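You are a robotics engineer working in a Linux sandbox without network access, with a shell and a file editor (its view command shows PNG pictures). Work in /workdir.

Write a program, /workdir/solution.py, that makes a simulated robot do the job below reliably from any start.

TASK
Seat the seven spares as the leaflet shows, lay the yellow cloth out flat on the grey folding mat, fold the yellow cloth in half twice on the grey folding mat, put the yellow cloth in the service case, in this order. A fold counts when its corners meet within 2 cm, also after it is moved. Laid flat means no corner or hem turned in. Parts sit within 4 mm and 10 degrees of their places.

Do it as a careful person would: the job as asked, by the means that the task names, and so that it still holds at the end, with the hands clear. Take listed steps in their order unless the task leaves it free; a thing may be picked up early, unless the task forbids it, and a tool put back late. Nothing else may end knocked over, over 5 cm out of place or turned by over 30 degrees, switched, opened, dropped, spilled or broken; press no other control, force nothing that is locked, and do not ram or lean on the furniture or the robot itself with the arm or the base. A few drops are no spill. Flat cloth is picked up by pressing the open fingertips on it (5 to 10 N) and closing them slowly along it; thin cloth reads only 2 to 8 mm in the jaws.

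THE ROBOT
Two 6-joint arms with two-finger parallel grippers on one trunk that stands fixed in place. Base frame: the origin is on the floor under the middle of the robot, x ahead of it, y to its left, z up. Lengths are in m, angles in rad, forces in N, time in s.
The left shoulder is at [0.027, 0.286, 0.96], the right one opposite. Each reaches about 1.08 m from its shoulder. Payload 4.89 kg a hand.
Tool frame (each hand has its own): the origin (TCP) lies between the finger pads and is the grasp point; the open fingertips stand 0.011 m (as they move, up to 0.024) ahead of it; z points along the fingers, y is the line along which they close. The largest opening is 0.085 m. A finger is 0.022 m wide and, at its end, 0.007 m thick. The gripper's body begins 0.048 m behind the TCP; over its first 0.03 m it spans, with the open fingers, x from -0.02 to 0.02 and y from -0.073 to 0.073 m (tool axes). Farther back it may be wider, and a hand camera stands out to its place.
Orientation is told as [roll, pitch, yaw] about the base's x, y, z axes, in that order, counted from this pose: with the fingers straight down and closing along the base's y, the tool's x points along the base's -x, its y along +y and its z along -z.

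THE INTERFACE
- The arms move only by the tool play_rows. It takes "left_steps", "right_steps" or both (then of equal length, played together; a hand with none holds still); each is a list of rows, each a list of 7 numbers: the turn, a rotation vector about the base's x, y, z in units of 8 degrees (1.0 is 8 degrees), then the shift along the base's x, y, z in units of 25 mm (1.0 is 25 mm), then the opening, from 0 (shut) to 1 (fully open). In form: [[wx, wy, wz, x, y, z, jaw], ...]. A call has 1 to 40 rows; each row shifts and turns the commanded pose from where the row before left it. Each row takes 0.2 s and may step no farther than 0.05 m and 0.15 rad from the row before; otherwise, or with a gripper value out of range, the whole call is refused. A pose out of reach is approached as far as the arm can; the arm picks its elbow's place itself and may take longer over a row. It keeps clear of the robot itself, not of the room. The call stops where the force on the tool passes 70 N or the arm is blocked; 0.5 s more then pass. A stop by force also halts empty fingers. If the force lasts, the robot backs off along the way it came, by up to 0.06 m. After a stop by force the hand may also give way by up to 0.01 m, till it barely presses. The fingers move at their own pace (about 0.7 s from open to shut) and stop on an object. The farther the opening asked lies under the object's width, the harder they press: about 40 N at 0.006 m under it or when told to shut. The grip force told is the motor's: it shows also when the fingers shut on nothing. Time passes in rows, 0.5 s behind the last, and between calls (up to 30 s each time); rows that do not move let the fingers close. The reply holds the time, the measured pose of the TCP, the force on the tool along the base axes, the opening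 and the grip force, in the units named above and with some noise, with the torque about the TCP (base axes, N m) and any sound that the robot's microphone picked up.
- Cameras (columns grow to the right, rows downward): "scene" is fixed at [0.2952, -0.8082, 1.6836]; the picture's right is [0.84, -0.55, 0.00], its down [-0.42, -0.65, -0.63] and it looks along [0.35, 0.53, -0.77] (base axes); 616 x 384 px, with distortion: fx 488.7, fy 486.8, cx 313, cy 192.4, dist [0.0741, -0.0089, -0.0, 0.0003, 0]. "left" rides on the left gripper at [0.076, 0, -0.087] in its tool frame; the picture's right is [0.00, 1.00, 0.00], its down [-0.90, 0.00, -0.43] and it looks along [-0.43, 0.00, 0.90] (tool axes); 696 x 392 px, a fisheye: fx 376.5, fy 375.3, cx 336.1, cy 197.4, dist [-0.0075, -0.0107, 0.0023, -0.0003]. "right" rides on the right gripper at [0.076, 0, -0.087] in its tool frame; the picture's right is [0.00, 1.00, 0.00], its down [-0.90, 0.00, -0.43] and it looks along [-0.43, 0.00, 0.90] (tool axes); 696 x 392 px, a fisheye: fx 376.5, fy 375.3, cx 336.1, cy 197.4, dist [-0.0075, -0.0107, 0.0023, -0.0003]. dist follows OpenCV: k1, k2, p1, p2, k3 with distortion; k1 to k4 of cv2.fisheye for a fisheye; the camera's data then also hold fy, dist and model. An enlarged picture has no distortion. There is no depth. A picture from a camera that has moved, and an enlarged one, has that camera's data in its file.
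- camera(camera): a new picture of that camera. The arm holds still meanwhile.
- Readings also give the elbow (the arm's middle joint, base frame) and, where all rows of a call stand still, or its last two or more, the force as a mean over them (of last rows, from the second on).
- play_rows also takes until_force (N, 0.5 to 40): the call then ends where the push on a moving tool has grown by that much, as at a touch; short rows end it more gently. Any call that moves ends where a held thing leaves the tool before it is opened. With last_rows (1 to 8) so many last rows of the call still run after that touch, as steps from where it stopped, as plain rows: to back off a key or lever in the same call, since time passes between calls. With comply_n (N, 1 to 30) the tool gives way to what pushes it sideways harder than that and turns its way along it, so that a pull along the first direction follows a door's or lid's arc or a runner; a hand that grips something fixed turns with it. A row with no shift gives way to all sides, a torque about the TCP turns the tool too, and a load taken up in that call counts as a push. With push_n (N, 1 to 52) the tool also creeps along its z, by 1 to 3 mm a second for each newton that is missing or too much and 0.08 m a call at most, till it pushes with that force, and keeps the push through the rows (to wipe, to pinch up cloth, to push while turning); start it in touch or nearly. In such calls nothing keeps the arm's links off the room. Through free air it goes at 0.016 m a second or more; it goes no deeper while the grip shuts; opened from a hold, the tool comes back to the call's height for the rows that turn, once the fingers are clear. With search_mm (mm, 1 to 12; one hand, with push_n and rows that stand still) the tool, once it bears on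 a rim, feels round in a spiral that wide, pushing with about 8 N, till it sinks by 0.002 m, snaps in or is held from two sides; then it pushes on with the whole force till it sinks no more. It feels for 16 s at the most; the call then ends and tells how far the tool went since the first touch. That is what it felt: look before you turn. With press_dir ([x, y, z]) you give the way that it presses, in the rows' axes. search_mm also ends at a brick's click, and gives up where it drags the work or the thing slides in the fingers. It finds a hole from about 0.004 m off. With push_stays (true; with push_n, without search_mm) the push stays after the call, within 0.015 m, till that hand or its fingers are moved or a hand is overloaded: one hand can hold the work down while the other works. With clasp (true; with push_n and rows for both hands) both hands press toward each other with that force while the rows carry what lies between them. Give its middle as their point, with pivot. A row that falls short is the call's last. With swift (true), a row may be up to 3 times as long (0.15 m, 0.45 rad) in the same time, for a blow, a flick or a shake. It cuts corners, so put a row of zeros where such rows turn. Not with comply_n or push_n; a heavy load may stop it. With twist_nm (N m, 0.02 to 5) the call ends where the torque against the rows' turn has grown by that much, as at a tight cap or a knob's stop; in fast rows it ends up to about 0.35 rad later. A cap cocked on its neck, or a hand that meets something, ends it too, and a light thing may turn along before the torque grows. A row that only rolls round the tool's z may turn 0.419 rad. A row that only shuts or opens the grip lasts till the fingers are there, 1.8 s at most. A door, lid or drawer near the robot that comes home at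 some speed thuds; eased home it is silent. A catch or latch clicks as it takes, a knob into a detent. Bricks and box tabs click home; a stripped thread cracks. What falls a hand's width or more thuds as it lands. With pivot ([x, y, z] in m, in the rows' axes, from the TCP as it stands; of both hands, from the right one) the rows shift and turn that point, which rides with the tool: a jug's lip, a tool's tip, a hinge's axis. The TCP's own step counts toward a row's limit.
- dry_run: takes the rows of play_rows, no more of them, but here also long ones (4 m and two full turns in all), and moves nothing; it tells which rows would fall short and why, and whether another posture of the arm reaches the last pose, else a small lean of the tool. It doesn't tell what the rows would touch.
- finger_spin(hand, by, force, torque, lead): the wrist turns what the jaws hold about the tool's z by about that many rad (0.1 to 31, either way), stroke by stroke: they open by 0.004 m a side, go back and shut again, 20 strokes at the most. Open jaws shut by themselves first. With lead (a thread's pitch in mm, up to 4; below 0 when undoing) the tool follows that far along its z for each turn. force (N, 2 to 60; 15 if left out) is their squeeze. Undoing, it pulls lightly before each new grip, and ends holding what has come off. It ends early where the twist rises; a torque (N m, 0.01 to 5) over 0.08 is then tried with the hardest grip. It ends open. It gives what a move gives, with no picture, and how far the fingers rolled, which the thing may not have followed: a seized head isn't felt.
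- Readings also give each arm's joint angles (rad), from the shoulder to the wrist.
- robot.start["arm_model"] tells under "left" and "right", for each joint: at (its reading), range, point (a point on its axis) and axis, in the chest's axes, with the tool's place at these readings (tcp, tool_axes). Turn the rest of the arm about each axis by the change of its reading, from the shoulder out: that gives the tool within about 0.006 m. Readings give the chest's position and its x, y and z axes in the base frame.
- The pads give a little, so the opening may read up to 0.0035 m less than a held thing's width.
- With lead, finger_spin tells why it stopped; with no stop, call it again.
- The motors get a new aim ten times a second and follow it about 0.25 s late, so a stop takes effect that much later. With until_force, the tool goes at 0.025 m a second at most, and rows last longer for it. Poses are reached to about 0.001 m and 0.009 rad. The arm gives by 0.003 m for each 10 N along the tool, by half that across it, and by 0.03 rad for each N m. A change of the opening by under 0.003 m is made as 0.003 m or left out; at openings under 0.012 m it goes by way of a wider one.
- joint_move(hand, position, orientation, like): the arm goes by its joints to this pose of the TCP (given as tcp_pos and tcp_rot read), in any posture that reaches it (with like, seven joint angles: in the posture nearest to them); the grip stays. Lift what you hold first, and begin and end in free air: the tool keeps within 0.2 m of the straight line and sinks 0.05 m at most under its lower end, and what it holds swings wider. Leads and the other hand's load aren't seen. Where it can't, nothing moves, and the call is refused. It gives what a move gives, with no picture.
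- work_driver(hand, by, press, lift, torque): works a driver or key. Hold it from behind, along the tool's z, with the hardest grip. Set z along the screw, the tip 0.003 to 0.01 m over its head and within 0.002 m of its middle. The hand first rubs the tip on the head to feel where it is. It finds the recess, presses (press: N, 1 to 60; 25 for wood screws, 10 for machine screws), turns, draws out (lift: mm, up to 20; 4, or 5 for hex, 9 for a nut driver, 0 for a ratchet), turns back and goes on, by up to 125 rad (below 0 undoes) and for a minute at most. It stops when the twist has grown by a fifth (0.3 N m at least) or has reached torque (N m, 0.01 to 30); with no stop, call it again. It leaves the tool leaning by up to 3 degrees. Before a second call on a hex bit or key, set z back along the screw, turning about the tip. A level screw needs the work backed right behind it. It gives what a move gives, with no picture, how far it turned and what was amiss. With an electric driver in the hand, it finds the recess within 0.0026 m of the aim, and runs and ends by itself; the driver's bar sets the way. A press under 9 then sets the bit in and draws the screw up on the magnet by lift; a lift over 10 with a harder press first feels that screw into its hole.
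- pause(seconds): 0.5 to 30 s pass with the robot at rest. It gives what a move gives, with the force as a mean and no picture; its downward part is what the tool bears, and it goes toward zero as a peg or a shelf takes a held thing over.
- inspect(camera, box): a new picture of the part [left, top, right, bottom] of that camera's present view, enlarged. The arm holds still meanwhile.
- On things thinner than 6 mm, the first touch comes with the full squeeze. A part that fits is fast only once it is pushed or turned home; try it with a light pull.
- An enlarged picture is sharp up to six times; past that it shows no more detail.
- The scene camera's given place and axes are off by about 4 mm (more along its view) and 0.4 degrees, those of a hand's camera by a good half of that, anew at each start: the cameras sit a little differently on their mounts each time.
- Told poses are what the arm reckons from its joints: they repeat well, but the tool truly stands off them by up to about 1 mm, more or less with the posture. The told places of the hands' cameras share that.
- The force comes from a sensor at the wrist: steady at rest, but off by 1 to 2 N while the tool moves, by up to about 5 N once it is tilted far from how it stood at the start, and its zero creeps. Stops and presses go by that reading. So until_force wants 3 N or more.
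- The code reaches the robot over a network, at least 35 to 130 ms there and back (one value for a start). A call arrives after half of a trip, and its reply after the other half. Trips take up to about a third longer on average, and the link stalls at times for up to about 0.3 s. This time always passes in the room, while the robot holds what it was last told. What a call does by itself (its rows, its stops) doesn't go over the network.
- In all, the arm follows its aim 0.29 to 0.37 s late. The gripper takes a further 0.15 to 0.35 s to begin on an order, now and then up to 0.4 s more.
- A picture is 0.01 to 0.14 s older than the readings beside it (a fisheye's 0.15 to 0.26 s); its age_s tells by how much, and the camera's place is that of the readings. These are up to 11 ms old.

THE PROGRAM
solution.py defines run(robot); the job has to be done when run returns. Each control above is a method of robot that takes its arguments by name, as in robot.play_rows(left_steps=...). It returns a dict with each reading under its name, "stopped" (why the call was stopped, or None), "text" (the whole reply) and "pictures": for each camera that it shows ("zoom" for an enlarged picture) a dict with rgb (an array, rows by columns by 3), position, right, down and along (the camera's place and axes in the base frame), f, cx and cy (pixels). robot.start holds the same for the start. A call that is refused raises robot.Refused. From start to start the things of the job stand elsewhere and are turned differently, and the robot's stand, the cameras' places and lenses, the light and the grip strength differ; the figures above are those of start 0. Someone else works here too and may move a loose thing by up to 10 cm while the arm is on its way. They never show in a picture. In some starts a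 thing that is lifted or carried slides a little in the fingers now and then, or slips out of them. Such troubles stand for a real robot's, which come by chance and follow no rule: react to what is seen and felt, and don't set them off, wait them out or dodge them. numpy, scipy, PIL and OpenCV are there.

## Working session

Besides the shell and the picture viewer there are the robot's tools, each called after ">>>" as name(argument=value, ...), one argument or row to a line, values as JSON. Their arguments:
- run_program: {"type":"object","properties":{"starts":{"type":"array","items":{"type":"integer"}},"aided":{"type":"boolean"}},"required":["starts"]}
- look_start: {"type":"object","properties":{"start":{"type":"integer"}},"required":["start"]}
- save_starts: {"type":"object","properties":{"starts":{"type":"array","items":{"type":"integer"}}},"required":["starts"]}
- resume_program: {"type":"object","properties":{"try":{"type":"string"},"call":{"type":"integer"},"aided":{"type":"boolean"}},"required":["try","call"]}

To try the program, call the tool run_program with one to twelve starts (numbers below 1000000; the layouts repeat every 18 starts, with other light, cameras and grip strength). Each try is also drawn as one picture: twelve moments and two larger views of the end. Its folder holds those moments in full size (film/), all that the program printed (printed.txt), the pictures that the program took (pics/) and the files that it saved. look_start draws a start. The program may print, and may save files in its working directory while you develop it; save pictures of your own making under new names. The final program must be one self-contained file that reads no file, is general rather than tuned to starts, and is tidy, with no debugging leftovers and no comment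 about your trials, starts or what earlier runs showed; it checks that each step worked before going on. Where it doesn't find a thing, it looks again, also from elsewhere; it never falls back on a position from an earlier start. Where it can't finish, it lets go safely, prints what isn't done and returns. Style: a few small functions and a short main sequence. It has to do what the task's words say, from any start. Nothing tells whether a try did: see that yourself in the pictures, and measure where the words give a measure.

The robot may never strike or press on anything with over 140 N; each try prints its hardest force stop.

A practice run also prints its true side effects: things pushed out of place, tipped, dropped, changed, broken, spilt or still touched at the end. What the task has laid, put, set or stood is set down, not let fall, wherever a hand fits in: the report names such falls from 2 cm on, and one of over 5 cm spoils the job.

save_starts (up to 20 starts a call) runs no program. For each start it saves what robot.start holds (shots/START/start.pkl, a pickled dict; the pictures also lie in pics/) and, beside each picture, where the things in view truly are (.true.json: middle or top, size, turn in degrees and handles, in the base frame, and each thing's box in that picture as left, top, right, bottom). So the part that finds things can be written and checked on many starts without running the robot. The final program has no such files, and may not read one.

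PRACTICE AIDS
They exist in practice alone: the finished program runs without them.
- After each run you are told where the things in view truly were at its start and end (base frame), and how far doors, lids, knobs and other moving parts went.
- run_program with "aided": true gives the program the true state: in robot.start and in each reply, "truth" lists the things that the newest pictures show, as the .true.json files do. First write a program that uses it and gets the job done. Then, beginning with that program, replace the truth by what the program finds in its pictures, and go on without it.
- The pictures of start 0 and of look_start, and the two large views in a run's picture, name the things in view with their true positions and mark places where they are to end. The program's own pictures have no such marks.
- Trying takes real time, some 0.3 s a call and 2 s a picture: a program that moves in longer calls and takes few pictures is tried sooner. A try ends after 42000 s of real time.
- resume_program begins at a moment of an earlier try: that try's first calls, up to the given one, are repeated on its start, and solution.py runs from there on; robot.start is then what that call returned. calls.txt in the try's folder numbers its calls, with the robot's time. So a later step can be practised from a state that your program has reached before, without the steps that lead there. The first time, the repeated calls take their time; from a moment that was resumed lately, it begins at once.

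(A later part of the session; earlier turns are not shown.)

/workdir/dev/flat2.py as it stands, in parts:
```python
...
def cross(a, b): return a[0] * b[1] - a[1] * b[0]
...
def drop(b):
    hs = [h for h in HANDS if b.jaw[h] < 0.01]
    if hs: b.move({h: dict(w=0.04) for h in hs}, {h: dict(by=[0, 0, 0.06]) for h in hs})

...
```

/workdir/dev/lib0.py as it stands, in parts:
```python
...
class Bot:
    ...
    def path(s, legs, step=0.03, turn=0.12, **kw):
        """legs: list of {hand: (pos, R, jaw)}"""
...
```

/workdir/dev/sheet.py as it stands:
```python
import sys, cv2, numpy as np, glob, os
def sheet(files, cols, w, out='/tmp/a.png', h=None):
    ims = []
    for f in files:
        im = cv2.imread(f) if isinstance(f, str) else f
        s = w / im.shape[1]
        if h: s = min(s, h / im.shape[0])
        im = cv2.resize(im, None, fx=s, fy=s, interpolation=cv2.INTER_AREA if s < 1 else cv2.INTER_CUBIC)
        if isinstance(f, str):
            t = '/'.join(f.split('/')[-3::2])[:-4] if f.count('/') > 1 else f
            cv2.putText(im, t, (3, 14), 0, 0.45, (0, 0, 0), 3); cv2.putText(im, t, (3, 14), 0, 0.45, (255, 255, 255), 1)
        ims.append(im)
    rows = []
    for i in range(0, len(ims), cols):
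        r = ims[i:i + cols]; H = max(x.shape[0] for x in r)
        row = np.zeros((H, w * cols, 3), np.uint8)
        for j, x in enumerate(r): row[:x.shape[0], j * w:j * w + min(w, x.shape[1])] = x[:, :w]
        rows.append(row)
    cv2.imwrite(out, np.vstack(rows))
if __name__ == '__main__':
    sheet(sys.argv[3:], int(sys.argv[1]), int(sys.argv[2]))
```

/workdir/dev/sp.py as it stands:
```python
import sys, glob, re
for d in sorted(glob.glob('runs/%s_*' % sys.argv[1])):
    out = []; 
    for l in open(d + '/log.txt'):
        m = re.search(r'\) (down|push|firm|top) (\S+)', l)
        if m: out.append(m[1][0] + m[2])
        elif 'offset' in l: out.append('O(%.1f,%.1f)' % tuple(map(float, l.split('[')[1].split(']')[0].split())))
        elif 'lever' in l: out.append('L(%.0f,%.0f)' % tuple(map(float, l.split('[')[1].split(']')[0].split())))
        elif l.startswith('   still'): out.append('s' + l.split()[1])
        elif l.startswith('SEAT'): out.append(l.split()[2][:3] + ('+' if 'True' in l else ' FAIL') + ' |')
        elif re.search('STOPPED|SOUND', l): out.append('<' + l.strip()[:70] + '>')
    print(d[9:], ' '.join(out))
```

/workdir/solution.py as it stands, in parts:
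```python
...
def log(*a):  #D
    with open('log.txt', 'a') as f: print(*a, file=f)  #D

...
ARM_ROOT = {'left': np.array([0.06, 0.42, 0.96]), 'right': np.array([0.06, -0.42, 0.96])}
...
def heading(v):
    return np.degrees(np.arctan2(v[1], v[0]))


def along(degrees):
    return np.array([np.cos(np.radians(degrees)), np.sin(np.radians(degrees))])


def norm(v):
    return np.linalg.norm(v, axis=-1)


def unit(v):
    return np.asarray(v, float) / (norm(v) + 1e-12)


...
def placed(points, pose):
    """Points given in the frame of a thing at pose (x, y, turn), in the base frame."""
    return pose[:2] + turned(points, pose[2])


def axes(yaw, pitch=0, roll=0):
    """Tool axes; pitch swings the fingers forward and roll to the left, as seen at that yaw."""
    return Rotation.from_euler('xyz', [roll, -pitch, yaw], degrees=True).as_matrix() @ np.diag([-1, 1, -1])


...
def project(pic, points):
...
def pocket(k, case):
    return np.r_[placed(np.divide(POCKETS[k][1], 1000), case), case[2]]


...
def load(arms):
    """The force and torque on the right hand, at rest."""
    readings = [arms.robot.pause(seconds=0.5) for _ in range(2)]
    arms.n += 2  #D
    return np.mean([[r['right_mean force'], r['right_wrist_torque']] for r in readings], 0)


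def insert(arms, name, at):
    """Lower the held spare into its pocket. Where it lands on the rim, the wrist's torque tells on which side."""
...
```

```bash
cd /workdir; python3 dev/sp.py 021; for s in 13 25; do echo == $s; grep -v "spare \|case 0" runs/021_start$s/log.txt | cut -c1-250 | head -40; done
```

```text
start1 s0.92 d12.5 p11.2 L(2,13) f0.8 t-0.5 fil+ | s0.58 d14.0 p0.8 L(-15,-1) t-0.2 gre+ | s0.62 d15.9 p15.8 L(-17,10) d14.1 p3.2 L(15,7) t-0.3 oil+ | s0.56 d0.3 t-0.2 sho+ | s0.90 d7.6 p7.5 L(-5,-11) t-0.2 rel+ | s0.65 d13.2 p0.6 L(14,2) t-1.3 cup+ | s0.63 <STOPPED 245 stopped in row 8 (right hand): the held thing left the too> cup FAIL |
start13 s0.63 <STOPPED 65 stopped in row 2 (right hand): the held thing left the tool> fil FAIL |
start17 s0.83 d14.0 p13.1 L(-17,-0) f0.2 t-0.4 fil+ | s0.43 d0.4 t-0.7 gre+ | s0.58 d13.9 p8.3 L(28,-1) t-0.7 oil+ | s0.30 d-0.1 t-0.5 sho+ | s0.90 d-0.1 t-0.8 rel+ | s0.62 d-0.0 t-5.4 cup FAIL | t-5.1 cup FAIL | t-0.9 cup+ | s0.63 d0.3 t-1.4 cup+ |
start22 s0.89 d13.8 p12.8 L(11,8) f-0.1 t-0.4 fil+ | s0.41 d-0.3 t-0.6 gre+ | s0.59 d0.6 t-0.6 oil+ | s0.56 d0.3 t-0.6 sho+ | s0.88 d14.3 p2.8 L(-20,-6) t-0.6 rel+ | s0.65 d13.6 p-0.1 L(-17,-4) t-1.2 cup+ | s0.68 d-0.1 t-0.5 cup+ |
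start23 s0.86 d0.2 t-0.5 fil+ | s0.46 d-0.1 t-0.4 gre+ | s0.57 d-0.4 t-0.4 oil+ | s0.70 d0.5 t-0.4 sho+ | s0.93 d-0.1 t-0.5 rel+ | s0.62 d2.0 t-1.0 cup+ | s0.60 d0.6 t-1.3 cup+ |
start25 s0.87 <STOPPED 66 stopped in row 5 (right hand): the held thing left the tool> fil FAIL |
start26 s0.93 d0.5 t-0.8 fil+ | s0.34 d-0.1 t-0.8 gre+ | s0.46 d-0.1 t-1.0 oil+ | s0.71 d0.0 t-0.9 sho+ | s0.93 d14.1 p0.3 L(-15,-31) t-1.0 rel+ | s0.64 d0.6 t-3.8 cup+ | s0.65 d0.1 t-1.7 cup+ |
start4 s0.89 d13.1 p12.3 L(-0,-6) f-0.7 t-0.3 fil+ | s0.52 d0.4 t-0.3 gre+ | s0.61 d0.4 t-0.2 oil+ | s0.36 d0.4 t-0.2 sho+ | s0.83 d13.6 p3.7 L(-3,-17) t-0.2 rel+ | s0.65 d-0.0 t-0.8 cup+ | s0.64 d0.0 t-0.7 cup+ |
== 13
   search folding mat 0.7586528778076171 [0.74 0.19 0.  ]
   calib 15 [0.18   0.1938 0.0335] [ 1.3221  0.9921 -0.8261] [0.7384 0.1933 0.2035] 0.2489511521862448
   mat [0.7384 0.1933 0.2035] [[0.738, 0.193, 0.742]]
   calib 35 [-0.3226 -0.1325 -0.043 ] [-0.1791  0.9666 -4.3862] [ 0.7185 -0.1006 -0.2682] 0.10950050071389245
   examine 59 filter [ 0.9367 -0.1566  0.    ] 0.74 ['filter upright 0.84', 'relay inverted 0.35', 'cup lying 0.28'] [(array([1.2973, 0.5625]), 0)]
   still 0.63
 64   88s( 101) grip     right p=[ 0.937  -0.1561  0.7913] a=[0. 3. 1.] w=0.0232 F=[0.7 0.1 0.5] g=20
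   carry foot 0.036 [0. 0.]
  STOPPED 65 stopped in row 2 (right hand): the held thing left the tool; the commanded pose is now the measured one
 65   90s( 103) LOST     right p=[ 0.9368 -0.1564  0.8265] a=[-0.  3.  1.] w=0.0120 F=[-0.2 -0.1 -0.6] g=0
SEAT 0 filter 0 False
   case 1.07 [ 0.7179 -0.1003 -0.2682]
   examine 85 filter [  0.9553  -0.1353 183.    ] 0.74 ['oil lying 0.16', 'relay inverted 0.15', 'shock lying 0.14'] []
   examine 100 filter [  0.7813  -0.0312 180.    ] 0.744 ['filter lying 0.52', 'shock lying 0.46', 'relay lying 0.45'] []
103  149s( 168) fetch    right p=[ 0.7815 -0.0312  0.7861] a=[ 0.  0. -0.] w=0.0000 F=[0.2 0.1 0.3] g=16
   case 1.1 [ 0.7182 -0.1003 -0.2682]
   examine 123 filter [  0.7814  -0.0328 180.    ] 0.744 ['filter lying 0.51', 'relay lying 0.48', 'shock lying 0.48'] []
126  186s( 205) fetch    right p=[ 0.7813 -0.0327  0.7859] a=[-0.  0. -0.] w=0.0000 F=[-0.3 -0.2  0.1] g=16
   case 1.12 [ 0.7179 -0.1003 -0.2682]
   examine 146 filter [  0.7813  -0.0312 180.    ] 0.744 ['filter lying 0.50', 'shock lying 0.48', 'relay lying 0.48'] []
149  223s( 243) fetch    right p=[ 0.7813 -0.031   0.786 ] a=[ 0. -0.  0.] w=0.0000 F=[ 0.4  0.2 -0.1] g=16
   case 1.12 [ 0.7179 -0.1006 -0.2682]
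   examine 169 filter [  0.7813  -0.0309 180.    ] 0.744 ['filter lying 0.50', 'shock lying 0.48', 'relay lying 0.48'] []
172  260s( 279) fetch    right p=[ 0.7814 -0.0309  0.7862] a=[-0. -0. -0.] w=0.0000 F=[-0.2  0.2  0.5] g=16
   case 1.12 [ 0.7179 -0.1006 -0.2682]
   examine 192 filter [  0.7814  -0.0312 180.    ] 0.744 ['filter lying 0.51', 'shock lying 0.49', 'relay lying 0.48'] []
195  296s( 317) fetch    right p=[ 0.7813 -0.0313  0.7861] a=[ 0. -0.  0.] w=0.0000 F=[-0.2  0.1  0.1] g=15
   case 1.12 [ 0.7179 -0.1008 -0.2682]
   examine 215 filter [  0.7813  -0.0312 180.    ] 0.744 ['filter lying 0.52', 'shock lying 0.48', 'shock lying 0.46'] []
218  333s( 352) fetch    right p=[ 0.781  -0.0314  0.7861] a=[ 0. -0.  0.] w=0.0000 F=[-0.1  0.4  0.1] g=16
   case 1.12 [ 0.7182 -0.1008 -0.2682]
   examine 238 filter [  0.7813  -0.0331 180.    ] 0.744 ['filter lying 0.52', 'shock lying 0.48', 'shock lying 0.47'] []
241  369s( 388) fetch    right p=[ 0.7811 -0.0328  0.7862] a=[ 0.  0. -0.] w=0.0000 F=[-0.3  0.3 -0.3] g=16
   case 1.1 [ 0.7179 -0.1011 -0.2682]
   examine 261 filter [  0.7815  -0.0314 180.    ] 0.744 ['filter lying 0.52', 'shock lying 0.48', 'shock lying 0.46'] []
264  406s( 424) fetch    right p=[ 0.7816 -0.0312  0.7862] a=[0. 0. 0.] w=0.0000 F=[-0.3 -0.2 -0.1] g=16
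   case 1.13 [ 0.7179 -0.1011 -0.2682]
   examine 284 filter [  0.7815  -0.0315 180.    ] 0.744 ['filter lying 0.50', 'shock lying 0.49', 'relay lying 0.48'] []
287  443s( 459) fetch    right p=[ 0.7816 -0.0311  0.786 ] a=[ 0. -0. -0.] w=0.0000 F=[ 0.3  0.  -0.3] g=16
289  446s( 461) end      right p=[ 0.7818 -0.0311  0.8761] a=[ 0. -0. -0.] w=0.0220 F=[ 0.   0.1 -0.5] g=0
== 25
   search folding mat 0.757702112197876 [0.731 0.04  0.   ]
   calib 20 [-0.2488  0.0466  0.0705] [0.4585 2.9661 3.4594] [ 0.7374  0.0422 -0.0358] 0.15364807050305407
   mat [ 0.7374  0.0422 -0.0358] [[0.738, 0.043, 0.742]]
   calib 35 [ 0.0858 -0.0237  0.0032] [-1.9985 -2.2369  1.4463] [ 0.72   -0.2502 -0.2072] 0.0857430345589938
   examine 59 filter [ 0.6791 -0.4092  0.    ] 0.74 ['filter upright 0.55', 'relay inverted 0.31', 'grease lying 0.30'] [(array([-1.1081,  1.197 ]), 0)]
   still 0.87
 64   88s(  93) grip     right p=[ 0.6793 -0.4091  0.791 ] a=[-30.   0.  -0.] w=0.0235 F=[0.3 0.1 0.1] g=22
   carry foot 0.036 [0. 0.]
  STOPPED 66 stopped in row 5 (right hand): the held thing left the tool; the commanded pose is now the measured one
 66   91s(  96) LOST     right p=[ 0.7604 -0.3606  0.8269] a=[ 0. -0. -0.] w=0.0115 F=[0.3 0.8 0.1] g=0
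SEAT 0 filter 0 False
   case 1.12 [ 0.7198 -0.2502 -0.2072]
   examine 86 filter [ 0.7586 -0.3834 15.    ] 0.74 ['relay lying 0.49', 'filter lying 0.40', 'grease lying 0.30'] [(array([ 3.45, -6.6 ]), 90)]
   examine 101 filter [  0.7627  -0.3913 192.    ] 0.74 ['filter lying 0.61', 'relay lying 0.54', 'cup lying 0.31'] [(array([-0.7 ,  1.35]), 90)]
104  149s( 158) fetch    right p=[ 0.763  -0.3916  0.7683] a=[12. -0.  0.] w=0.0227 F=[0.4 0.  1.1] g=22
   case 1.06 [ 0.7201 -0.2502 -0.2072]
   examine 126 filter [  0.6863  -0.0296 121.5   ] 0.74 ['relay lying 0.58', 'filter lying 0.56', 'grease upright 0.37'] [(array([-0.25,  0.6 ]), 90)]
129  197s( 203) fetch    right p=[ 0.6862 -0.0299  0.7678] a=[-58.  -0.   0.] w=0.0227 F=[ 0.8 -0.2  0.6] g=22
   case 1.07 [ 0.7198 -0.2499 -0.2072]
   examine 151 filter [  0.6864  -0.0293 121.5   ] 0.74 ['relay lying 0.56', 'filter lying 0.55', 'grease upright 0.36'] [(array([0.6 , 0.35]), 90)]
154  246s( 251) fetch    right p=[ 0.6858 -0.0282  0.7678] a=[-58.   0.   0.] w=0.0227 F=[0.8 0.2 0.5] g=22
   case 1.1 [ 0.7201 -0.2502 -0.2072]
   examine 176 filter [  0.6868  -0.0277 121.5   ] 0.74 ['relay lying 0.58', 'filter lying 0.57', 'shock lying 0.36'] [(array([0.25, 0.65]), 90)]
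179  294s( 297) fetch    right p=[ 0.6867 -0.0273  0.7679] a=[-58.  -0.  -0.] w=0.0000 F=[0.5 0.2 0.4] g=15
   case 1.12 [ 0.7198 -0.2502 -0.2072]
   examine 199 filter [ 0.6791 -0.0403  0.    ] 0.74 ['grease upright 0.33', 'grease lying 0.29', 'shock lying 0.28'] []
   examine 214 filter [  0.7595  -0.0808 115.5   ] 0.74 ['filter lying 0.62', 'relay lying 0.60', 'relay upright 0.43'] [(array([0.55, 0.8 ]), 90)]
217  355s( 356) fetch    right p=[ 0.76   -0.0807  0.7675] a=[-64.  -0.  -0.] w=0.0227 F=[ 0.5 -0.3  1.1] g=22
   case 1.1 [ 0.7201 -0.2502 -0.2072]
   examine 239 filter [  0.6871  -0.0287 121.5   ] 0.74 ['relay lying 0.56', 'filter lying 0.55', 'grease upright 0.35'] [(array([-0.05,  0.75]), 90)]
242  403s( 401) fetch    right p=[ 0.6879 -0.029   0.7671] a=[-58.   0.   0.] w=0.0227 F=[ 0.2 -0.6  0.6] g=22
   case 1.12 [ 0.7201 -0.2502 -0.2072]
   examine 264 filter [  0.6867  -0.0287 121.5   ] 0.74 ['relay lying 0.58', 'filter lying 0.57', 'shock lying 0.37'] [(array([0.25, 0.7 ]), 90)]
267  453s( 447) fetch    right p=[ 0.6872 -0.029   0.768 ] a=[-58.  -0.   0.] w=0.0227 F=[ 0.8 -0.4  1.1] g=21
   case 1.12 [ 0.7201 -0.2502 -0.2072]
   examine 289 filter [  0.6877  -0.0297 121.5   ] 0.74 ['filter lying 0.56', 'relay lying 0.56', 'shock lying 0.37'] [(array([0.3 , 0.75]), 90)]
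292  501s( 491) fetch    right p=[ 0.688  -0.0297  0.7675] a=[-59.  -0.   0.] w=0.0227 F=[0.4 0.  0.1] g=21
   case 1.12 [ 0.7201 -0.2504 -0.2072]
   examine 314 filter [  0.6872  -0.0288 121.5   ] 0.74 ['filter lying 0.58', 'relay lying 0.58', 'grease upright 0.37'] [(array([0.85, 0.8 ]), 90)]
317  550s( 533) fetch    right p=[ 0.6864 -0.0286  0.7673] a=[-58.  -0.   0.] w=0.0227 F=[0.1 0.1 0.7] g=22
```

```bash
cd /workdir; grep -v "spare \|case 0" runs/021_start1/log.txt | cut -c1-250 | tail -42; grep -h "calib\|  mat" runs/021_*/log.txt
```

```text
SEAT 6 cup 0 False
   examine 265 cup [  0.82    -0.2529 270.    ] 0.74 ['relay lying 0.33', 'grease lying 0.32', 'shock lying 0.28'] []
   examine 280 cup [  0.8896  -0.2823 322.5   ] 0.74 ['cup lying 0.67', 'cup upright 0.27', 'relay lying 0.26'] [(array([-2.6, -0.7]), 93)]
283  446s( 476) fetch    right p=[ 0.8896 -0.2827  0.7665] a=[-38.  -0.  -0.] w=0.0184 F=[0.8 0.5 1.4] g=39
   examine 305 cup [  0.7407   0.075  307.5   ] 0.74 ['cup lying 0.62', 'shock lying 0.34', 'grease lying 0.34'] [(array([-2.75, -1.  ]), 93)]
  SHORT 306 right [  0.7496   0.0635   0.808  -52.5    -50.       0.       0.05  ] [0.741  0.0688 0.8962] [ 17.9336 -15.298   -0.1146] ['right hand out of reach, approached as far as the arm can: row 6 (row 6: joint 3 at its end (1 is at the shoulder
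308  489s( 514) roll     right p=[0.7395 0.0674 0.8921] a=[ 18. -16.  -0.] w=0.0000 F=[0.7 0.6 0.7] g=28
  SHORT 309 right [ 0.7496  0.0635  0.802  17.9909 40.      0.      0.    ] [0.7387 0.0665 0.9043] [ 18.1055 -15.699    0.2865] ['right hand out of reach, approached as far as the arm can: row 2 (row 2: joint 3 at its end (1 is at the shoulder); shor
311  506s( 525) rolled   right p=[0.7521 0.0662 0.7726] a=[18. 39. -0.] w=0.0000 F=[-0.7  0.5 -1.1] g=28
   examine 331 cup [  0.7312   0.0842 309.    ] 0.74 ['cup lying 0.59', 'grease lying 0.34', 'filter lying 0.33'] [(array([-0.2, -1.2]), 93)]
  SHORT 332 right [  0.7403   0.0729   0.808  -51.     -50.       0.       0.05  ] [0.7471 0.0678 0.8988] [ 21.7151 -13.9229   0.    ] ['right hand out of reach, approached as far as the arm can: row 5 (row 5: joint 3 at its end (1 is at the shoulder
334  540s( 553) roll     right p=[0.7457 0.0662 0.8946] a=[ 22. -15.   0.] w=0.0000 F=[0.9 0.2 1. ] g=32
  SHORT 335 right [ 0.7403  0.0729  0.802  21.7724 40.      0.      0.    ] [0.7443 0.0661 0.9066] [ 21.7724 -14.2666   0.1146] ['right hand out of reach, approached as far as the arm can: row 2 (row 2: joint 3 at its end (1 is at the shoulder); shor
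337  555s( 563) rolled   right p=[0.7386 0.072  0.7874] a=[22. 34.  0.] w=0.0000 F=[-0.6  0.6 -0.8] g=32
   examine 357 cup [  0.7267   0.0934 309.    ] 0.74 ['cup lying 0.62', 'grease upright 0.36', 'filter lying 0.35'] [(array([-0.7, -1.4]), 93)]
  SHORT 358 right [  0.7358   0.0821   0.808  -51.     -50.       0.       0.05  ] [0.7365 0.0737 0.8961] [ 18.793  -15.5272  -0.1719] ['right hand out of reach, approached as far as the arm can: row 6 (row 6: joint 3 at its end (1 is at the shoulder
360  590s( 591) roll     right p=[0.7347 0.0729 0.8919] a=[ 19. -16.   0.] w=0.0000 F=[0.8 0.3 0.3] g=30
  SHORT 361 right [ 0.7358  0.0821  0.802  18.6784 40.      0.      0.    ] [0.7335 0.0722 0.9038] [ 18.6784 -15.8709   0.1146] ['right hand out of reach, approached as far as the arm can: row 2 (row 2: joint 3 at its end (1 is at the shoulder); shor
363  605s( 601) rolled   right p=[0.7338 0.0775 0.7877] a=[19. 33. -0.] w=0.0000 F=[-0.3  0.1 -0.4] g=30
   examine 383 cup [  0.7236   0.1004 309.    ] 0.74 ['cup lying 0.61', 'grease upright 0.35', 'filter lying 0.35'] [(array([-0.55, -0.4 ]), 93)]
  SHORT 384 right [  0.7327   0.0891   0.808  -51.     -50.       0.       0.05  ] [0.7317 0.0806 0.8972] [ 18.3346 -15.5272   0.    ] ['right hand out of reach, approached as far as the arm can: row 6 (row 6: joint 3 at its end (1 is at the shoulder
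386  639s( 628) roll     right p=[0.7299 0.0798 0.8928] a=[ 18. -16.   0.] w=0.0000 F=[0.6 0.5 0.5] g=32
  SHORT 387 right [ 0.7327  0.0891  0.802  18.2774 40.      0.      0.    ] [0.7286 0.0789 0.9047] [ 18.2774 -15.9282   0.1146] ['right hand out of reach, approached as far as the arm can: row 2 (row 2: joint 3 at its end (1 is at the shoulder); shor
389  655s( 640) rolled   right p=[0.7354 0.0918 0.7738] a=[18. 39.  0.] w=0.0000 F=[-1.1  0.1 -0.7] g=32
   examine 409 cup [  0.7168   0.1102 303.    ] 0.74 ['cup lying 0.61', 'grease lying 0.34', 'filter lying 0.33'] [(array([-1.75, -1.2 ]), 93)]
  SHORT 410 right [  0.7246   0.098    0.808  -57.     -50.       0.       0.05  ] [0.7317 0.093  0.8983] [ 19.8816 -13.8083   0.2865] ['right hand out of reach, approached as far as the arm can: row 5 (row 5: joint 3 at its end (1 is at the shoulder
412  690s( 667) roll     right p=[0.7295 0.0913 0.894 ] a=[ 20. -15.   0.] w=0.0000 F=[0.  0.1 1. ] g=31
  SHORT 413 right [ 0.7246  0.098   0.802  19.9962 40.      0.      0.    ] [0.7281 0.0901 0.9064] [ 19.9962 -14.3812   0.2865] ['right hand out of reach, approached as far as the arm can: row 2 (row 2: joint 3 at its end (1 is at the shoulder); shor
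415  705s( 679) rolled   right p=[0.7223 0.0951 0.787 ] a=[20. 34.  0.] w=0.0000 F=[-0.7  0.3 -0.9] g=31
   examine 435 cup [  0.7115   0.1191 309.    ] 0.74 ['cup lying 0.60', 'grease upright 0.35', 'grease lying 0.34'] [(array([-0.5, -1.1]), 93)]
438  744s( 708) fetch    right p=[0.7122 0.1195 0.7672] a=[-51.  -0.   0.] w=0.0191 F=[0.2 1.1 1.6] g=38
   examine 460 cup [  0.7398   0.0725 295.5   ] 0.74 ['cup lying 0.59', 'shock lying 0.34', 'filter lying 0.33'] [(array([-1.8, -1.5]), 93)]
  SHORT 461 right [  0.746    0.0594   0.808  -64.5    -50.       0.       0.05  ] [0.7402 0.0675 0.8966] [ 13.1207 -16.2147   0.    ] ['right hand out of reach, approached as far as the arm can: row 6 (row 6: joint 3 at its end (1 is at the shoulder
463  784s( 740) roll     right p=[0.7386 0.0664 0.8922] a=[ 13. -17.   0.] w=0.0000 F=[ 0.3 -0.3  0.6] g=30
  SHORT 464 right [ 0.746   0.0594  0.802  13.1207 40.      0.      0.    ] [0.737  0.0653 0.9044] [ 13.178  -16.6158   0.2865] ['right hand out of reach, approached as far as the arm can: row 2 (row 2: joint 3 at its end (1 is at the shoulder); shor
466  799s( 750) rolled   right p=[0.7428 0.0591 0.7878] a=[13. 33.  0.] w=0.0000 F=[-0.7  0.5 -0.7] g=30
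   examine 486 cup [  0.7354   0.0812 309.    ] 0.74 ['cup lying 0.60', 'grease upright 0.35', 'grease lying 0.35'] [(array([-1.4, -1.2]), 93)]
  SHORT 487 right [  0.7445   0.0699   0.808  -51.     -50.       0.       0.05  ] [0.741  0.062  0.8964] [ 17.1314 -16.2147   0.4011] ['right hand out of reach, approached as far as the arm can: row 6 (row 6: joint 3 at its end (1 is at the shoulder
489  833s( 776) roll     right p=[0.7398 0.0611 0.892 ] a=[ 17. -17.   0.] w=0.0000 F=[0.9 0.4 0.4] g=31
  SHORT 490 right [ 0.7445  0.0699  0.802  17.0741 40.      0.      0.    ] [0.7381 0.0605 0.9038] [ 17.0741 -16.7877   0.5157] ['right hand out of reach, approached as far as the arm can: row 2 (row 2: joint 3 at its end (1 is at the shoulder); shor
492  848s( 787) rolled   right p=[0.7441 0.0662 0.7824] a=[17. 34.  0.] w=0.0000 F=[-0.9  0.4 -0.7] g=31
494  851s( 789) end      right p=[0.7443 0.0661 0.8726] a=[17. 35.  0.] w=0.0320 F=[-1.   0.9 -1.2] g=0
   calib 19 [-0.0123 -0.1317 -0.0298] [-1.5071  1.2881 -3.4615] [0.7887 0.1425 0.0283] 0.16416340800794182
   mat [0.7887 0.1425 0.0283] [[0.788, 0.143, 0.742]]
   calib 35 [-0.1304  0.0178 -0.1275] [ 0.5415 -0.8841 -0.1667] [ 0.7703 -0.149  -0.0701] 0.11310421084012814
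   calib 15 [0.18   0.1938 0.0335] [ 1.3221  0.9921 -0.8261] [0.7384 0.1933 0.2035] 0.2489511521862448
   mat [0.7384 0.1933 0.2035] [[0.738, 0.193, 0.742]]
   calib 35 [-0.3226 -0.1325 -0.043 ] [-0.1791  0.9666 -4.3862] [ 0.7185 -0.1006 -0.2682] 0.10950050071389245
   calib 20 [-0.0457  0.0463  0.0781] [ 0.4271 -0.1724  4.8258] [ 0.4891  0.1425 -0.144 ] 0.16528130262224994
   mat [ 0.4891  0.1425 -0.144 ] [[0.488, 0.143, 0.742]]
   calib 35 [-0.2817  0.1093  0.0454] [ 0.8271  1.0265 -1.8942] [ 0.4704 -0.1507 -0.0397] 0.08464077028411121
   calib 20 [-0.0753 -0.1168 -0.02  ] [ 0.3911  0.2493 -0.5818] [ 0.7388 -0.0071 -0.0183] 0.1598628486447207
   mat [ 0.7388 -0.0071 -0.0183] [[0.738, -0.007, 0.742]]
   calib 35 [0.1799 0.0572 0.0377] [-0.5961 -2.3315 -1.5236] [ 0.7193 -0.3008  0.2215] 0.10910511068551454
   calib 16 [-0.1453  0.0452  0.0331] [-0.3536 -0.338   0.9112] [ 0.688   0.0929 -0.0693] 0.09059521706367146
   mat [ 0.688   0.0929 -0.0693] [[0.688, 0.093, 0.742]]
   calib 35 [-0.0167  0.0419  0.0108] [-0.744  2.04   1.177] [ 0.6693 -0.2005 -0.0325] 0.08829081411265706
   calib 20 [-0.2488  0.0466  0.0705] [0.4585 2.9661 3.4594] [ 0.7374  0.0422 -0.0358] 0.15364807050305407
   mat [ 0.7374  0.0422 -0.0358] [[0.738, 0.043, 0.742]]
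   calib 35 [ 0.0858 -0.0237  0.0032] [-1.9985 -2.2369  1.4463] [ 0.72   -0.2502 -0.2072] 0.0857430345589938
   calib 19 [-0.0725 -0.088  -0.0973] [-0.7377  2.2526  2.223 ] [ 0.7884 -0.0063  0.035 ] 0.17979912937665657
   mat [ 0.7884 -0.0063  0.035 ] [[0.788, -0.007, 0.742]]
   calib 35 [-0.0404  0.1351  0.0733] [ 0.0324 -2.4923 -0.4482] [ 0.7689 -0.3011  0.179 ] 0.09606509040342642
   calib 20 [-0.2058 -0.1864 -0.0495] [ 0.5542 -0.662  -3.8755] [ 0.7378 -0.0068  0.0287] 0.19109755174392953
   mat [ 0.7378 -0.0068  0.0287] [[0.738, -0.007, 0.742]]
   calib 35 [ 0.0055 -0.3173 -0.083 ] [-1.3613  2.0417 -2.7982] [ 0.7205 -0.3015  0.1127] 0.07885873496746298
```

```bash
cd /workdir; ls runs/021_start25/pics | tr '\n' ' ' | cut -c1-900; echo; grep "spare " runs/021_start13/log.txt | sed -n 8,22p; python3 dev/sheet.py 4 400 runs/021_start25/pics/{056,059,098,101,123,126}_*.png runs/021_start13/pics/{097,100}_*.png
```

```text
000_left.json 000_left.png 000_right.json 000_right.png 000_scene.json 000_scene.png 001_left.json 001_left.png 002_right.json 002_right.png 008_left.json 008_left.png 011_zoom.json 011_zoom.png 015_zoom.json 015_zoom.png 018_zoom.json 018_zoom.png 022_zoom.json 022_zoom.png 025_zoom.json 025_zoom.png 030_right.json 030_right.png 034_zoom.json 034_zoom.png 037_zoom.json 037_zoom.png 041_zoom.json 041_zoom.png 044_zoom.json 044_zoom.png 048_zoom.json 048_zoom.png 051_zoom.json 051_zoom.png 055_zoom.json 055_zoom.png 058_zoom.json 058_zoom.png 062_zoom.json 062_zoom.png 066_zoom.json 066_zoom.png 070_zoom.json 070_zoom.png 074_zoom.json 074_zoom.png 085_zoom.json 085_zoom.png 088_zoom.json 088_zoom.png 092_zoom.json 092_zoom.png 096_zoom.json 096_zoom.png 099_zoom.json 099_zoom.png 103_zoom.json 103_zoom.png 106_zoom.json 106_zoom.png 110_zoom.json 110_zoom.png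 113_zoom.json 113_zoom.png 1

   spare shock 0.86 [ 0.691  -0.4027]
   spare oil 0.86 [ 0.6274 -0.3019]
   spare relay 0.82 [ 0.8446 -0.3067]
   spare cup 0.56 [ 0.769  -0.2995]
   spare grease 0.52 [ 0.7546 -0.4435]
   spare filter 0.36 [ 1.069  -0.5323]
   spare cup 0.28 [ 0.919  -0.2419]
   spare filter 0.58 [ 0.7832 -0.035 ]
   spare filter 0.56 [ 0.7817 -0.08  ]
   spare filter 0.54 [ 0.9497 -0.203 ]
   spare shock 0.91 [ 0.6917 -0.4025]
   spare oil 0.83 [ 0.6281 -0.3017]
   spare relay 0.82 [ 0.8453 -0.3065]
   spare cup 0.54 [ 0.7697 -0.2993]
   spare grease 0.53 [ 0.7553 -0.4445][ WARN:0@0.009] global loadsave.cpp:275 findDecoder imread_('runs/021_start25/pics/056_*.png'): can't open/read file: check file path/integrity
Traceback (most recent call last):
  File "/workdir/dev/sheet.py", line 21, in <module>
    sheet(sys.argv[3:], int(sys.argv[1]), int(sys.argv[2]))
    ~~~~~^^^^^^^^^^^^^^^^^^^^^^^^^^^^^^^^^^^^^^^^^^^^^^^^^^
  File "/workdir/dev/sheet.py", line 6, in sheet
    s = w / im.shape[1]
            ^^^^^^^^
AttributeError: 'NoneType' object has no attribute 'shape'
```

```bash
cd /workdir; ls runs/021_start25/pics/*.png | sed 's/.*\///' | tr '\n' ' ' | cut -c200-900; echo;  ls runs/021_start13/pics/*.png | sed 's/.*\///' | tr '\n' ' ' | cut -c200-700; python3 - <<'E'
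import sys, glob, pickle, cv2, numpy as np
sys.path.insert(0, 'dev'); sys.path.insert(0, '.')
from sheet import sheet
from solution import project
ims = []
for f in sorted(glob.glob('runs/020_*/drop.pkl')):
    D = pickle.load(open(f, 'rb'))
    for t, pics in D['close']:
        if 'filter' in t['name']:
            print(f, {k: v for k, v in t.items() if k != 'box'})
            for p in pics:
                u, v = project(p, t['centre']).astype(int); r = int(p['rgb'].shape[0] * 0.28)
                ims.append(cv2.resize(p['rgb'][max(0, v - r):v + r, max(0, u - r):u + r, ::-1], (320, 320)))
sheet(ims, 5, 320)
E
```

```text
044_zoom.png 048_zoom.png 051_zoom.png 055_zoom.png 058_zoom.png 062_zoom.png 066_zoom.png 070_zoom.png 074_zoom.png 085_zoom.png 088_zoom.png 092_zoom.png 096_zoom.png 099_zoom.png 103_zoom.png 106_zoom.png 110_zoom.png 113_zoom.png 117_zoom.png 120_zoom.png 133_zoom.png 136_zoom.png 139_zoom.png 143_zoom.png 146_zoom.png 150_zoom.png 162_zoom.png 165_zoom.png 169_zoom.png 172_zoom.png 175_zoom.png 179_zoom.png 190_zoom.png 194_zoom.png 197_zoom.png 200_zoom.png 204_zoom.png 207_zoom.png 216_zoom.png 219_zoom.png 222_zoom.png 226_zoom.png 229_zoom.png 232_zoom.png 235_zoom.png 238_zoom.png 242_zoom.png 245_zoom.png 248_zoom.png 260_zoom.png 263_zoom.png 266_zoom.png 269_zoom.png 272_zoom.png

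044_zoom.png 048_zoom.png 051_zoom.png 055_zoom.png 058_zoom.png 062_zoom.png 066_zoom.png 070_zoom.png 073_zoom.png 083_zoom.png 087_zoom.png 090_zoom.png 094_zoom.png 097_zoom.png 101_zoom.png 104_zoom.png 108_zoom.png 111_zoom.png 115_zoom.png 118_zoom.png 128_zoom.png 131_zoom.png 135_zoom.png 138_zoom.png 142_zoom.png 145_zoom.png 155_zoom.png 158_zoom.png 161_zoom.png 165_zoom.png 168_zoom.png 171_zoom.png 180_zoom.png 184_zoom.png 187_zoom.png 190_zoom.png 194_zoom.png 197_zoom.png 206_zoo
runs/020_start20/drop.pkl {'name': 'filter cartridge', 'centre': [0.699, -0.133, 0.772], 'size': [0.024, 0.024, 0.049], 'yaw': -31.0, 'tilt': 90, 'foot_top_z': [0.76, 0.784]}
runs/020_start27/drop.pkl {'name': 'filter cartridge', 'centre': [0.606, -0.516, 0.752], 'size': [0.024, 0.024, 0.049], 'yaw': -80.0, 'tilt': 90, 'foot_top_z': [0.736, 0.768]}
runs/020_start32/drop.pkl {'name': 'filter cartridge', 'centre': [0.647, -0.071, 0.756], 'size': [0.024, 0.024, 0.049], 'yaw': -56.0, 'tilt': 90, 'foot_top_z': [0.742, 0.77]}
runs/020_start35/drop.pkl {'name': 'filter cartridge', 'centre': [0.633, -0.458, 0.752], 'size': [0.024, 0.024, 0.049], 'yaw': 105.0, 'tilt': 90, 'foot_top_z': [0.737, 0.767]}
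```

View /tmp/a.png

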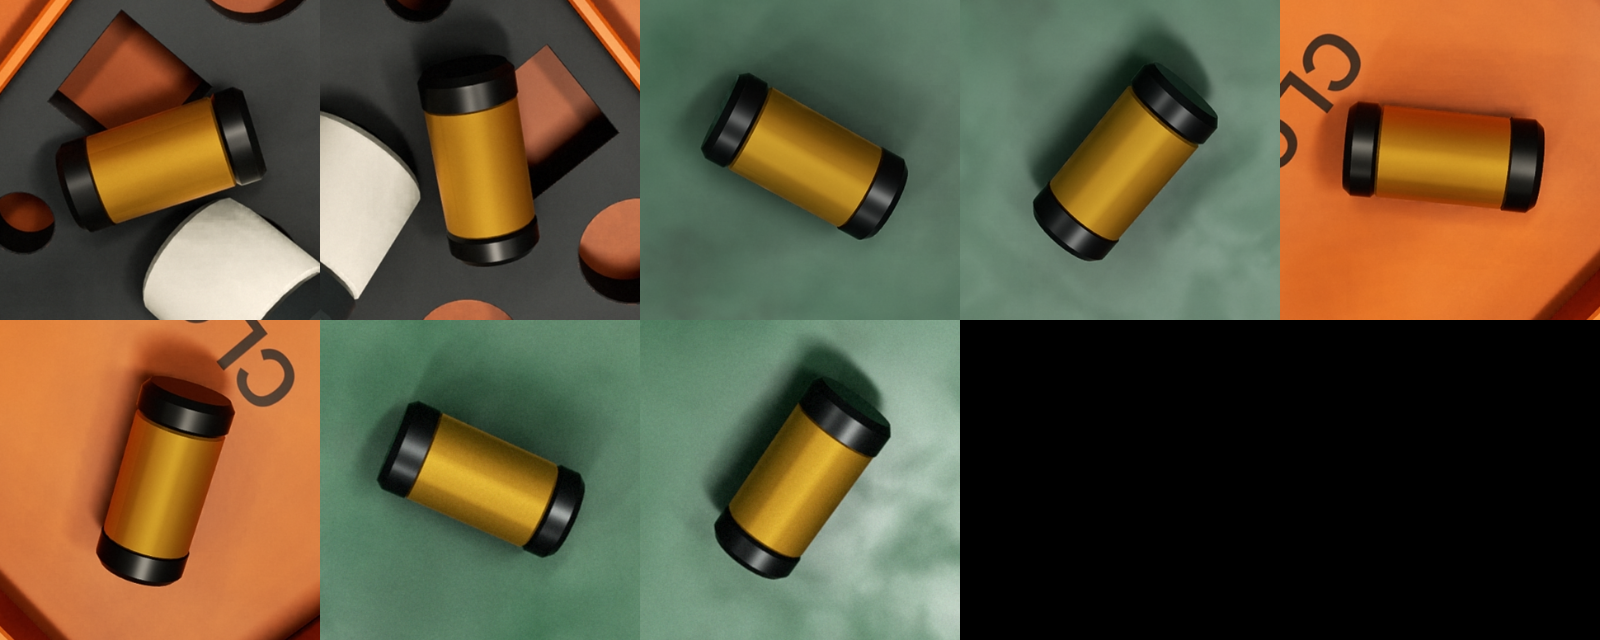

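```bash
cd /workdir; python3 dev/sheet.py 4 400 runs/021_start25/pics/{062,103,106,133,136,139}_zoom.png runs/021_start13/pics/062_zoom.png runs/021_start4/pics/062_zoom.png
```

```text
(no output)
```

View /tmp/a.png

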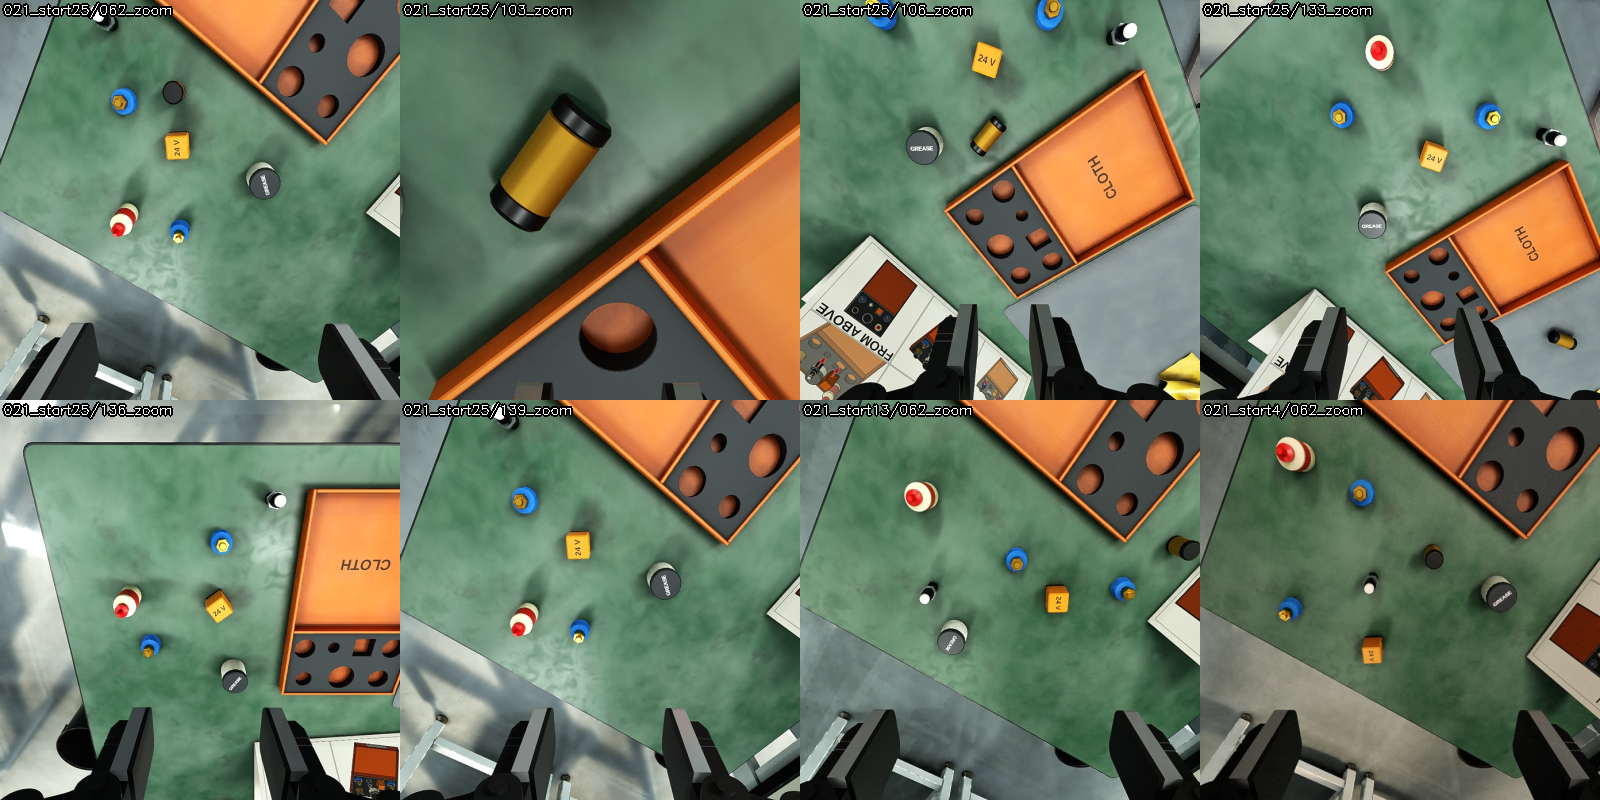

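```bash
cd /workdir; python3 dev/sheet.py 4 400 runs/021_start25/pics/{074,143,146,172,175}_zoom.png runs/021_start13/pics/073_zoom.png $(ls runs/021_start4/pics/07[2-6]_zoom.png runs/021_start26/pics/07[2-6]_zoom.png)
```

```text
(no output)
```

View /tmp/a.png

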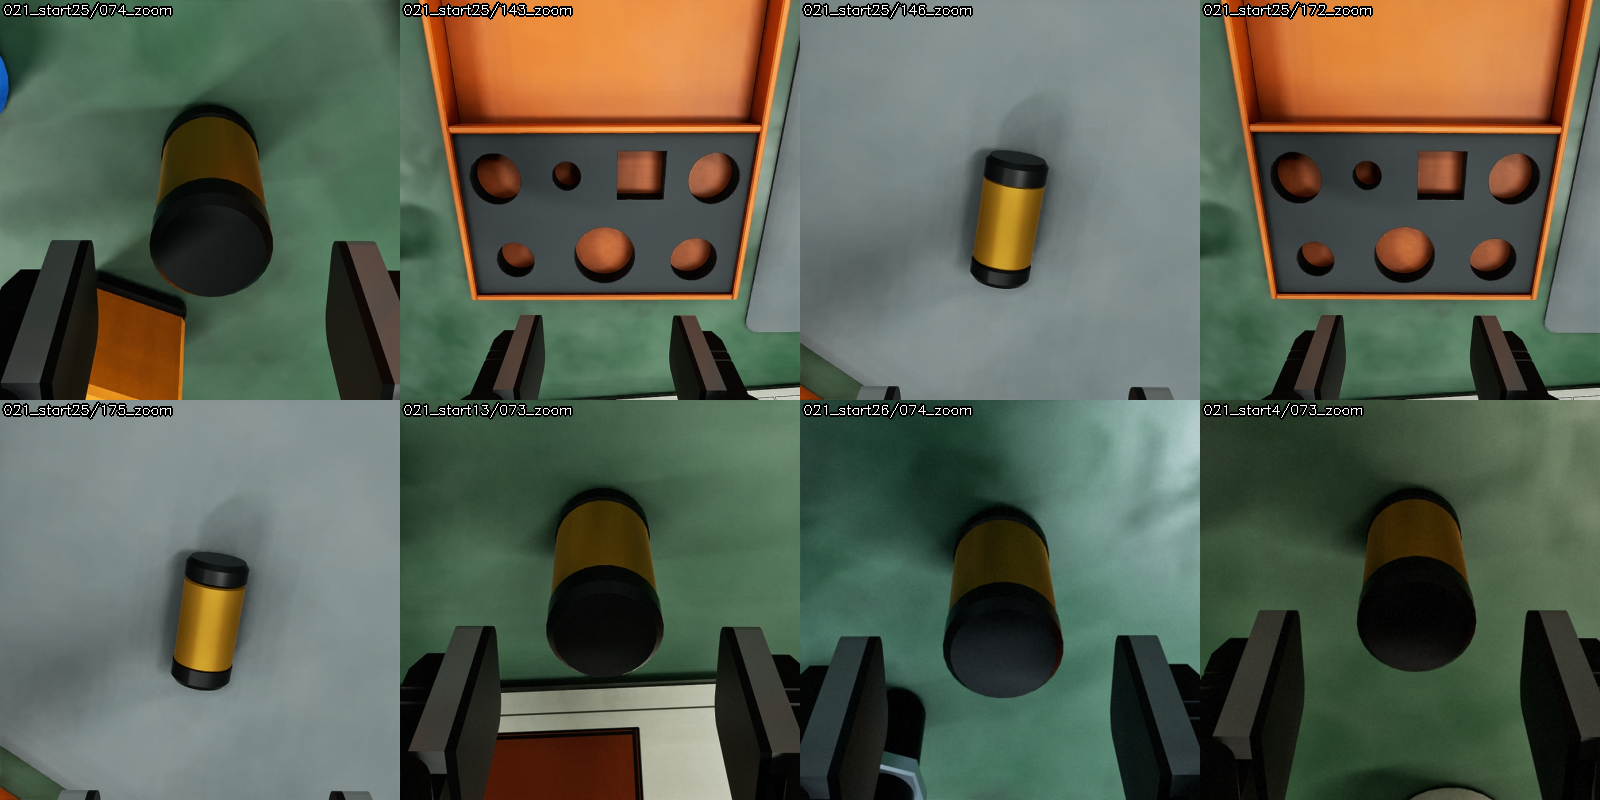

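```bash
cd /workdir; cat > /tmp/r.py <<'E'
import sys, glob, json; sys.path.insert(0, '.')
from solution import *
def span(hand, point, yaw, pitch):
    fingers = axes(yaw, pitch, 0)[:, 2]
    wrist = point - 0.2421 * fingers - ARM_ROOT[hand]
    offset = np.degrees(np.arcsin(min(1, 0.134 / norm(wrist[:2]))))
    ahead = np.r_[along(heading(wrist) + (offset if hand == 'left' else -offset)), 0]
    link = unit(np.cross(fingers, [-ahead[1], ahead[0], 0]))
    s = wrist - 0.1 * link * np.sign(link @ ahead)
    return np.hypot(s @ ahead, s[2])
mats = set()
for f in glob.glob('shots/*/pics/*scene*.true.json') + glob.glob('shots/*/*scene*.true.json'):
    d = json.load(open(f)); d = d if isinstance(d, list) else d.get('things', d)
    for t in d:
        if 'mat' in t['name']: mats.add(tuple(t['top'][:2]))
print(sorted(mats))
for m in [(0.788, 0.193), (0.788, 0.143), (0.738, 0.193), (0.488, 0.143)]:
  for off in (-0.05, -0.07), (-0.09, -0.09):
    b = np.add(m, off); r = heading(b - ARM_ROOT['right'][:2])
    print(m, off, round(r), ' '.join('%d: %.2f/%.2f' % (d, span('right', np.r_[b, 0.77], r + d, -50), span('right', np.r_[b, 0.77], r + d, 40)) for d in (-130, -110, -100, -90, -80, -70, -50)))
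for f in sorted(glob.glob('runs/020_*/drop.pkl')):
    D = pickle.load(open(f, 'rb'))
    for t, pics in D['close']:
        if t['name'][:6] in ('filter', 'spare '):
            out = []
            for p in pics:
                u, v = project(p, np.add(t['centre'], [0, 0, 0.012])).astype(int); c = np.log(p['rgb'][v - 25:v + 25, u - 25:u + 25].reshape(-1, 3) + 12.)
                out.append((np.percentile(c[:, 0] - c[:, 1], [10, 90]).round(2), np.percentile(c[:, 2] - c[:, 1], [10, 90]).round(2)))
            print(t['name'][:6], t['tilt'], out)
    p = D['sets'][1][1][1]
    for nm, at in ('pocket', np.r_[pocket(1, D['case'])[:2], 0.744]), ('floor', np.r_[placed([-0.1, 0.05], D['case']), 0.744]):
        u, v = project(p, at).astype(int); c = np.log(p['rgb'][v - 3:v + 3, u - 3:u + 3].reshape(-1, 3) + 12.).mean(0); print(nm, (c - c[1]).round(2))
E
python3 /tmp/r.py
```

```text
[(0.488, 0.143), (0.638, 0.143), (0.688, -0.007), (0.688, 0.043), (0.688, 0.093), (0.688, 0.193), (0.738, -0.007), (0.738, 0.043), (0.738, 0.193), (0.788, -0.007), (0.788, 0.093), (0.788, 0.143)]
(0.788, 0.193) (-0.05, -0.07) 39 -130: 0.66/0.88 -110: 0.71/0.83 -100: 0.75/0.80 -90: 0.79/0.77 -80: 0.82/0.75 -70: 0.86/0.72 -50: 0.92/0.68
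(0.788, 0.193) (-0.09, -0.09) 39 -130: 0.62/0.84 -110: 0.67/0.78 -100: 0.71/0.76 -90: 0.74/0.73 -80: 0.78/0.70 -70: 0.82/0.68 -50: 0.88/0.64
(0.788, 0.143) (-0.05, -0.07) 36 -130: 0.63/0.85 -110: 0.68/0.80 -100: 0.72/0.77 -90: 0.76/0.74 -80: 0.79/0.72 -70: 0.83/0.69 -50: 0.89/0.65
(0.788, 0.143) (-0.09, -0.09) 37 -130: 0.59/0.80 -110: 0.64/0.75 -100: 0.68/0.73 -90: 0.71/0.70 -80: 0.75/0.67 -70: 0.79/0.65 -50: 0.84/0.61
(0.738, 0.193) (-0.05, -0.07) 41 -130: 0.62/0.84 -110: 0.68/0.79 -100: 0.71/0.76 -90: 0.75/0.73 -80: 0.79/0.71 -70: 0.82/0.68 -50: 0.88/0.64
(0.738, 0.193) (-0.09, -0.09) 42 -130: 0.58/0.80 -110: 0.63/0.75 -100: 0.67/0.72 -90: 0.71/0.69 -80: 0.74/0.66 -70: 0.78/0.64 -50: 0.84/0.60
(0.488, 0.143) (-0.05, -0.07) 53 -130: 0.41/0.63 -110: 0.47/0.58 -100: 0.51/0.55 -90: 0.55/0.53 -80: 0.58/0.50 -70: 0.62/0.48 -50: 0.67/0.43
(0.488, 0.143) (-0.09, -0.09) 54 -130: 0.37/0.59 -110: 0.43/0.54 -100: 0.47/0.51 -90: 0.51/0.49 -80: 0.55/0.46 -70: 0.58/0.44 -50: 0.63/0.39
filter 90 [(array([0.3 , 0.39]), array([-1.3 , -1.17])), (array([0.29, 0.37]), array([-1.26, -1.17]))]
spare  0 [(array([0.42, 0.47]), array([-1.41, -0.69])), (array([0.24, 0.28]), array([-0.57, -0.34]))]
pocket [ 0.04  0.   -0.07]
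floor [ 0.48  0.   -0.62]
filter 90 [(array([0.26, 0.31]), array([-1.24, -1.12])), (array([0.25, 0.32]), array([-1.21, -1.12]))]
spare  90 [(array([0.39, 0.43]), array([-1.2 , -1.14])), (array([0.23, 0.25]), array([-0.45, -0.4 ]))]
pocket [ 0.7   0.   -0.57]
floor [ 0.5   0.   -0.56]
spare  0 [(array([0.22, 0.3 ]), array([-1.05, -0.28])), (array([0.14, 0.19]), array([-0.41, -0.28]))]
pocket [ 0.58  0.   -0.52]
floor [ 0.29  0.   -0.52]
filter 90 [(array([0.3 , 0.61]), array([-1.44, -1.21])), (array([0.27, 0.42]), array([-1.3 , -1.19]))]
spare  90 [(array([0.43, 0.45]), array([-1.35, -1.3 ])), (array([0.24, 0.25]), array([-0.52, -0.48]))]
pocket [ 0.68  0.   -0.68]
floor [ 0.48  0.   -0.65]
filter 90 [(array([0.21, 0.31]), array([-1.23, -1.07])), (array([0.22, 0.31]), array([-1.21, -1.08]))]
spare  90 [(array([0.33, 0.36]), array([-1.19, -1.09])), (array([0.18, 0.21]), array([-0.43, -0.37]))]
pocket [ 0.6  0.  -0.6]
floor [ 0.4   0.   -0.53]
```

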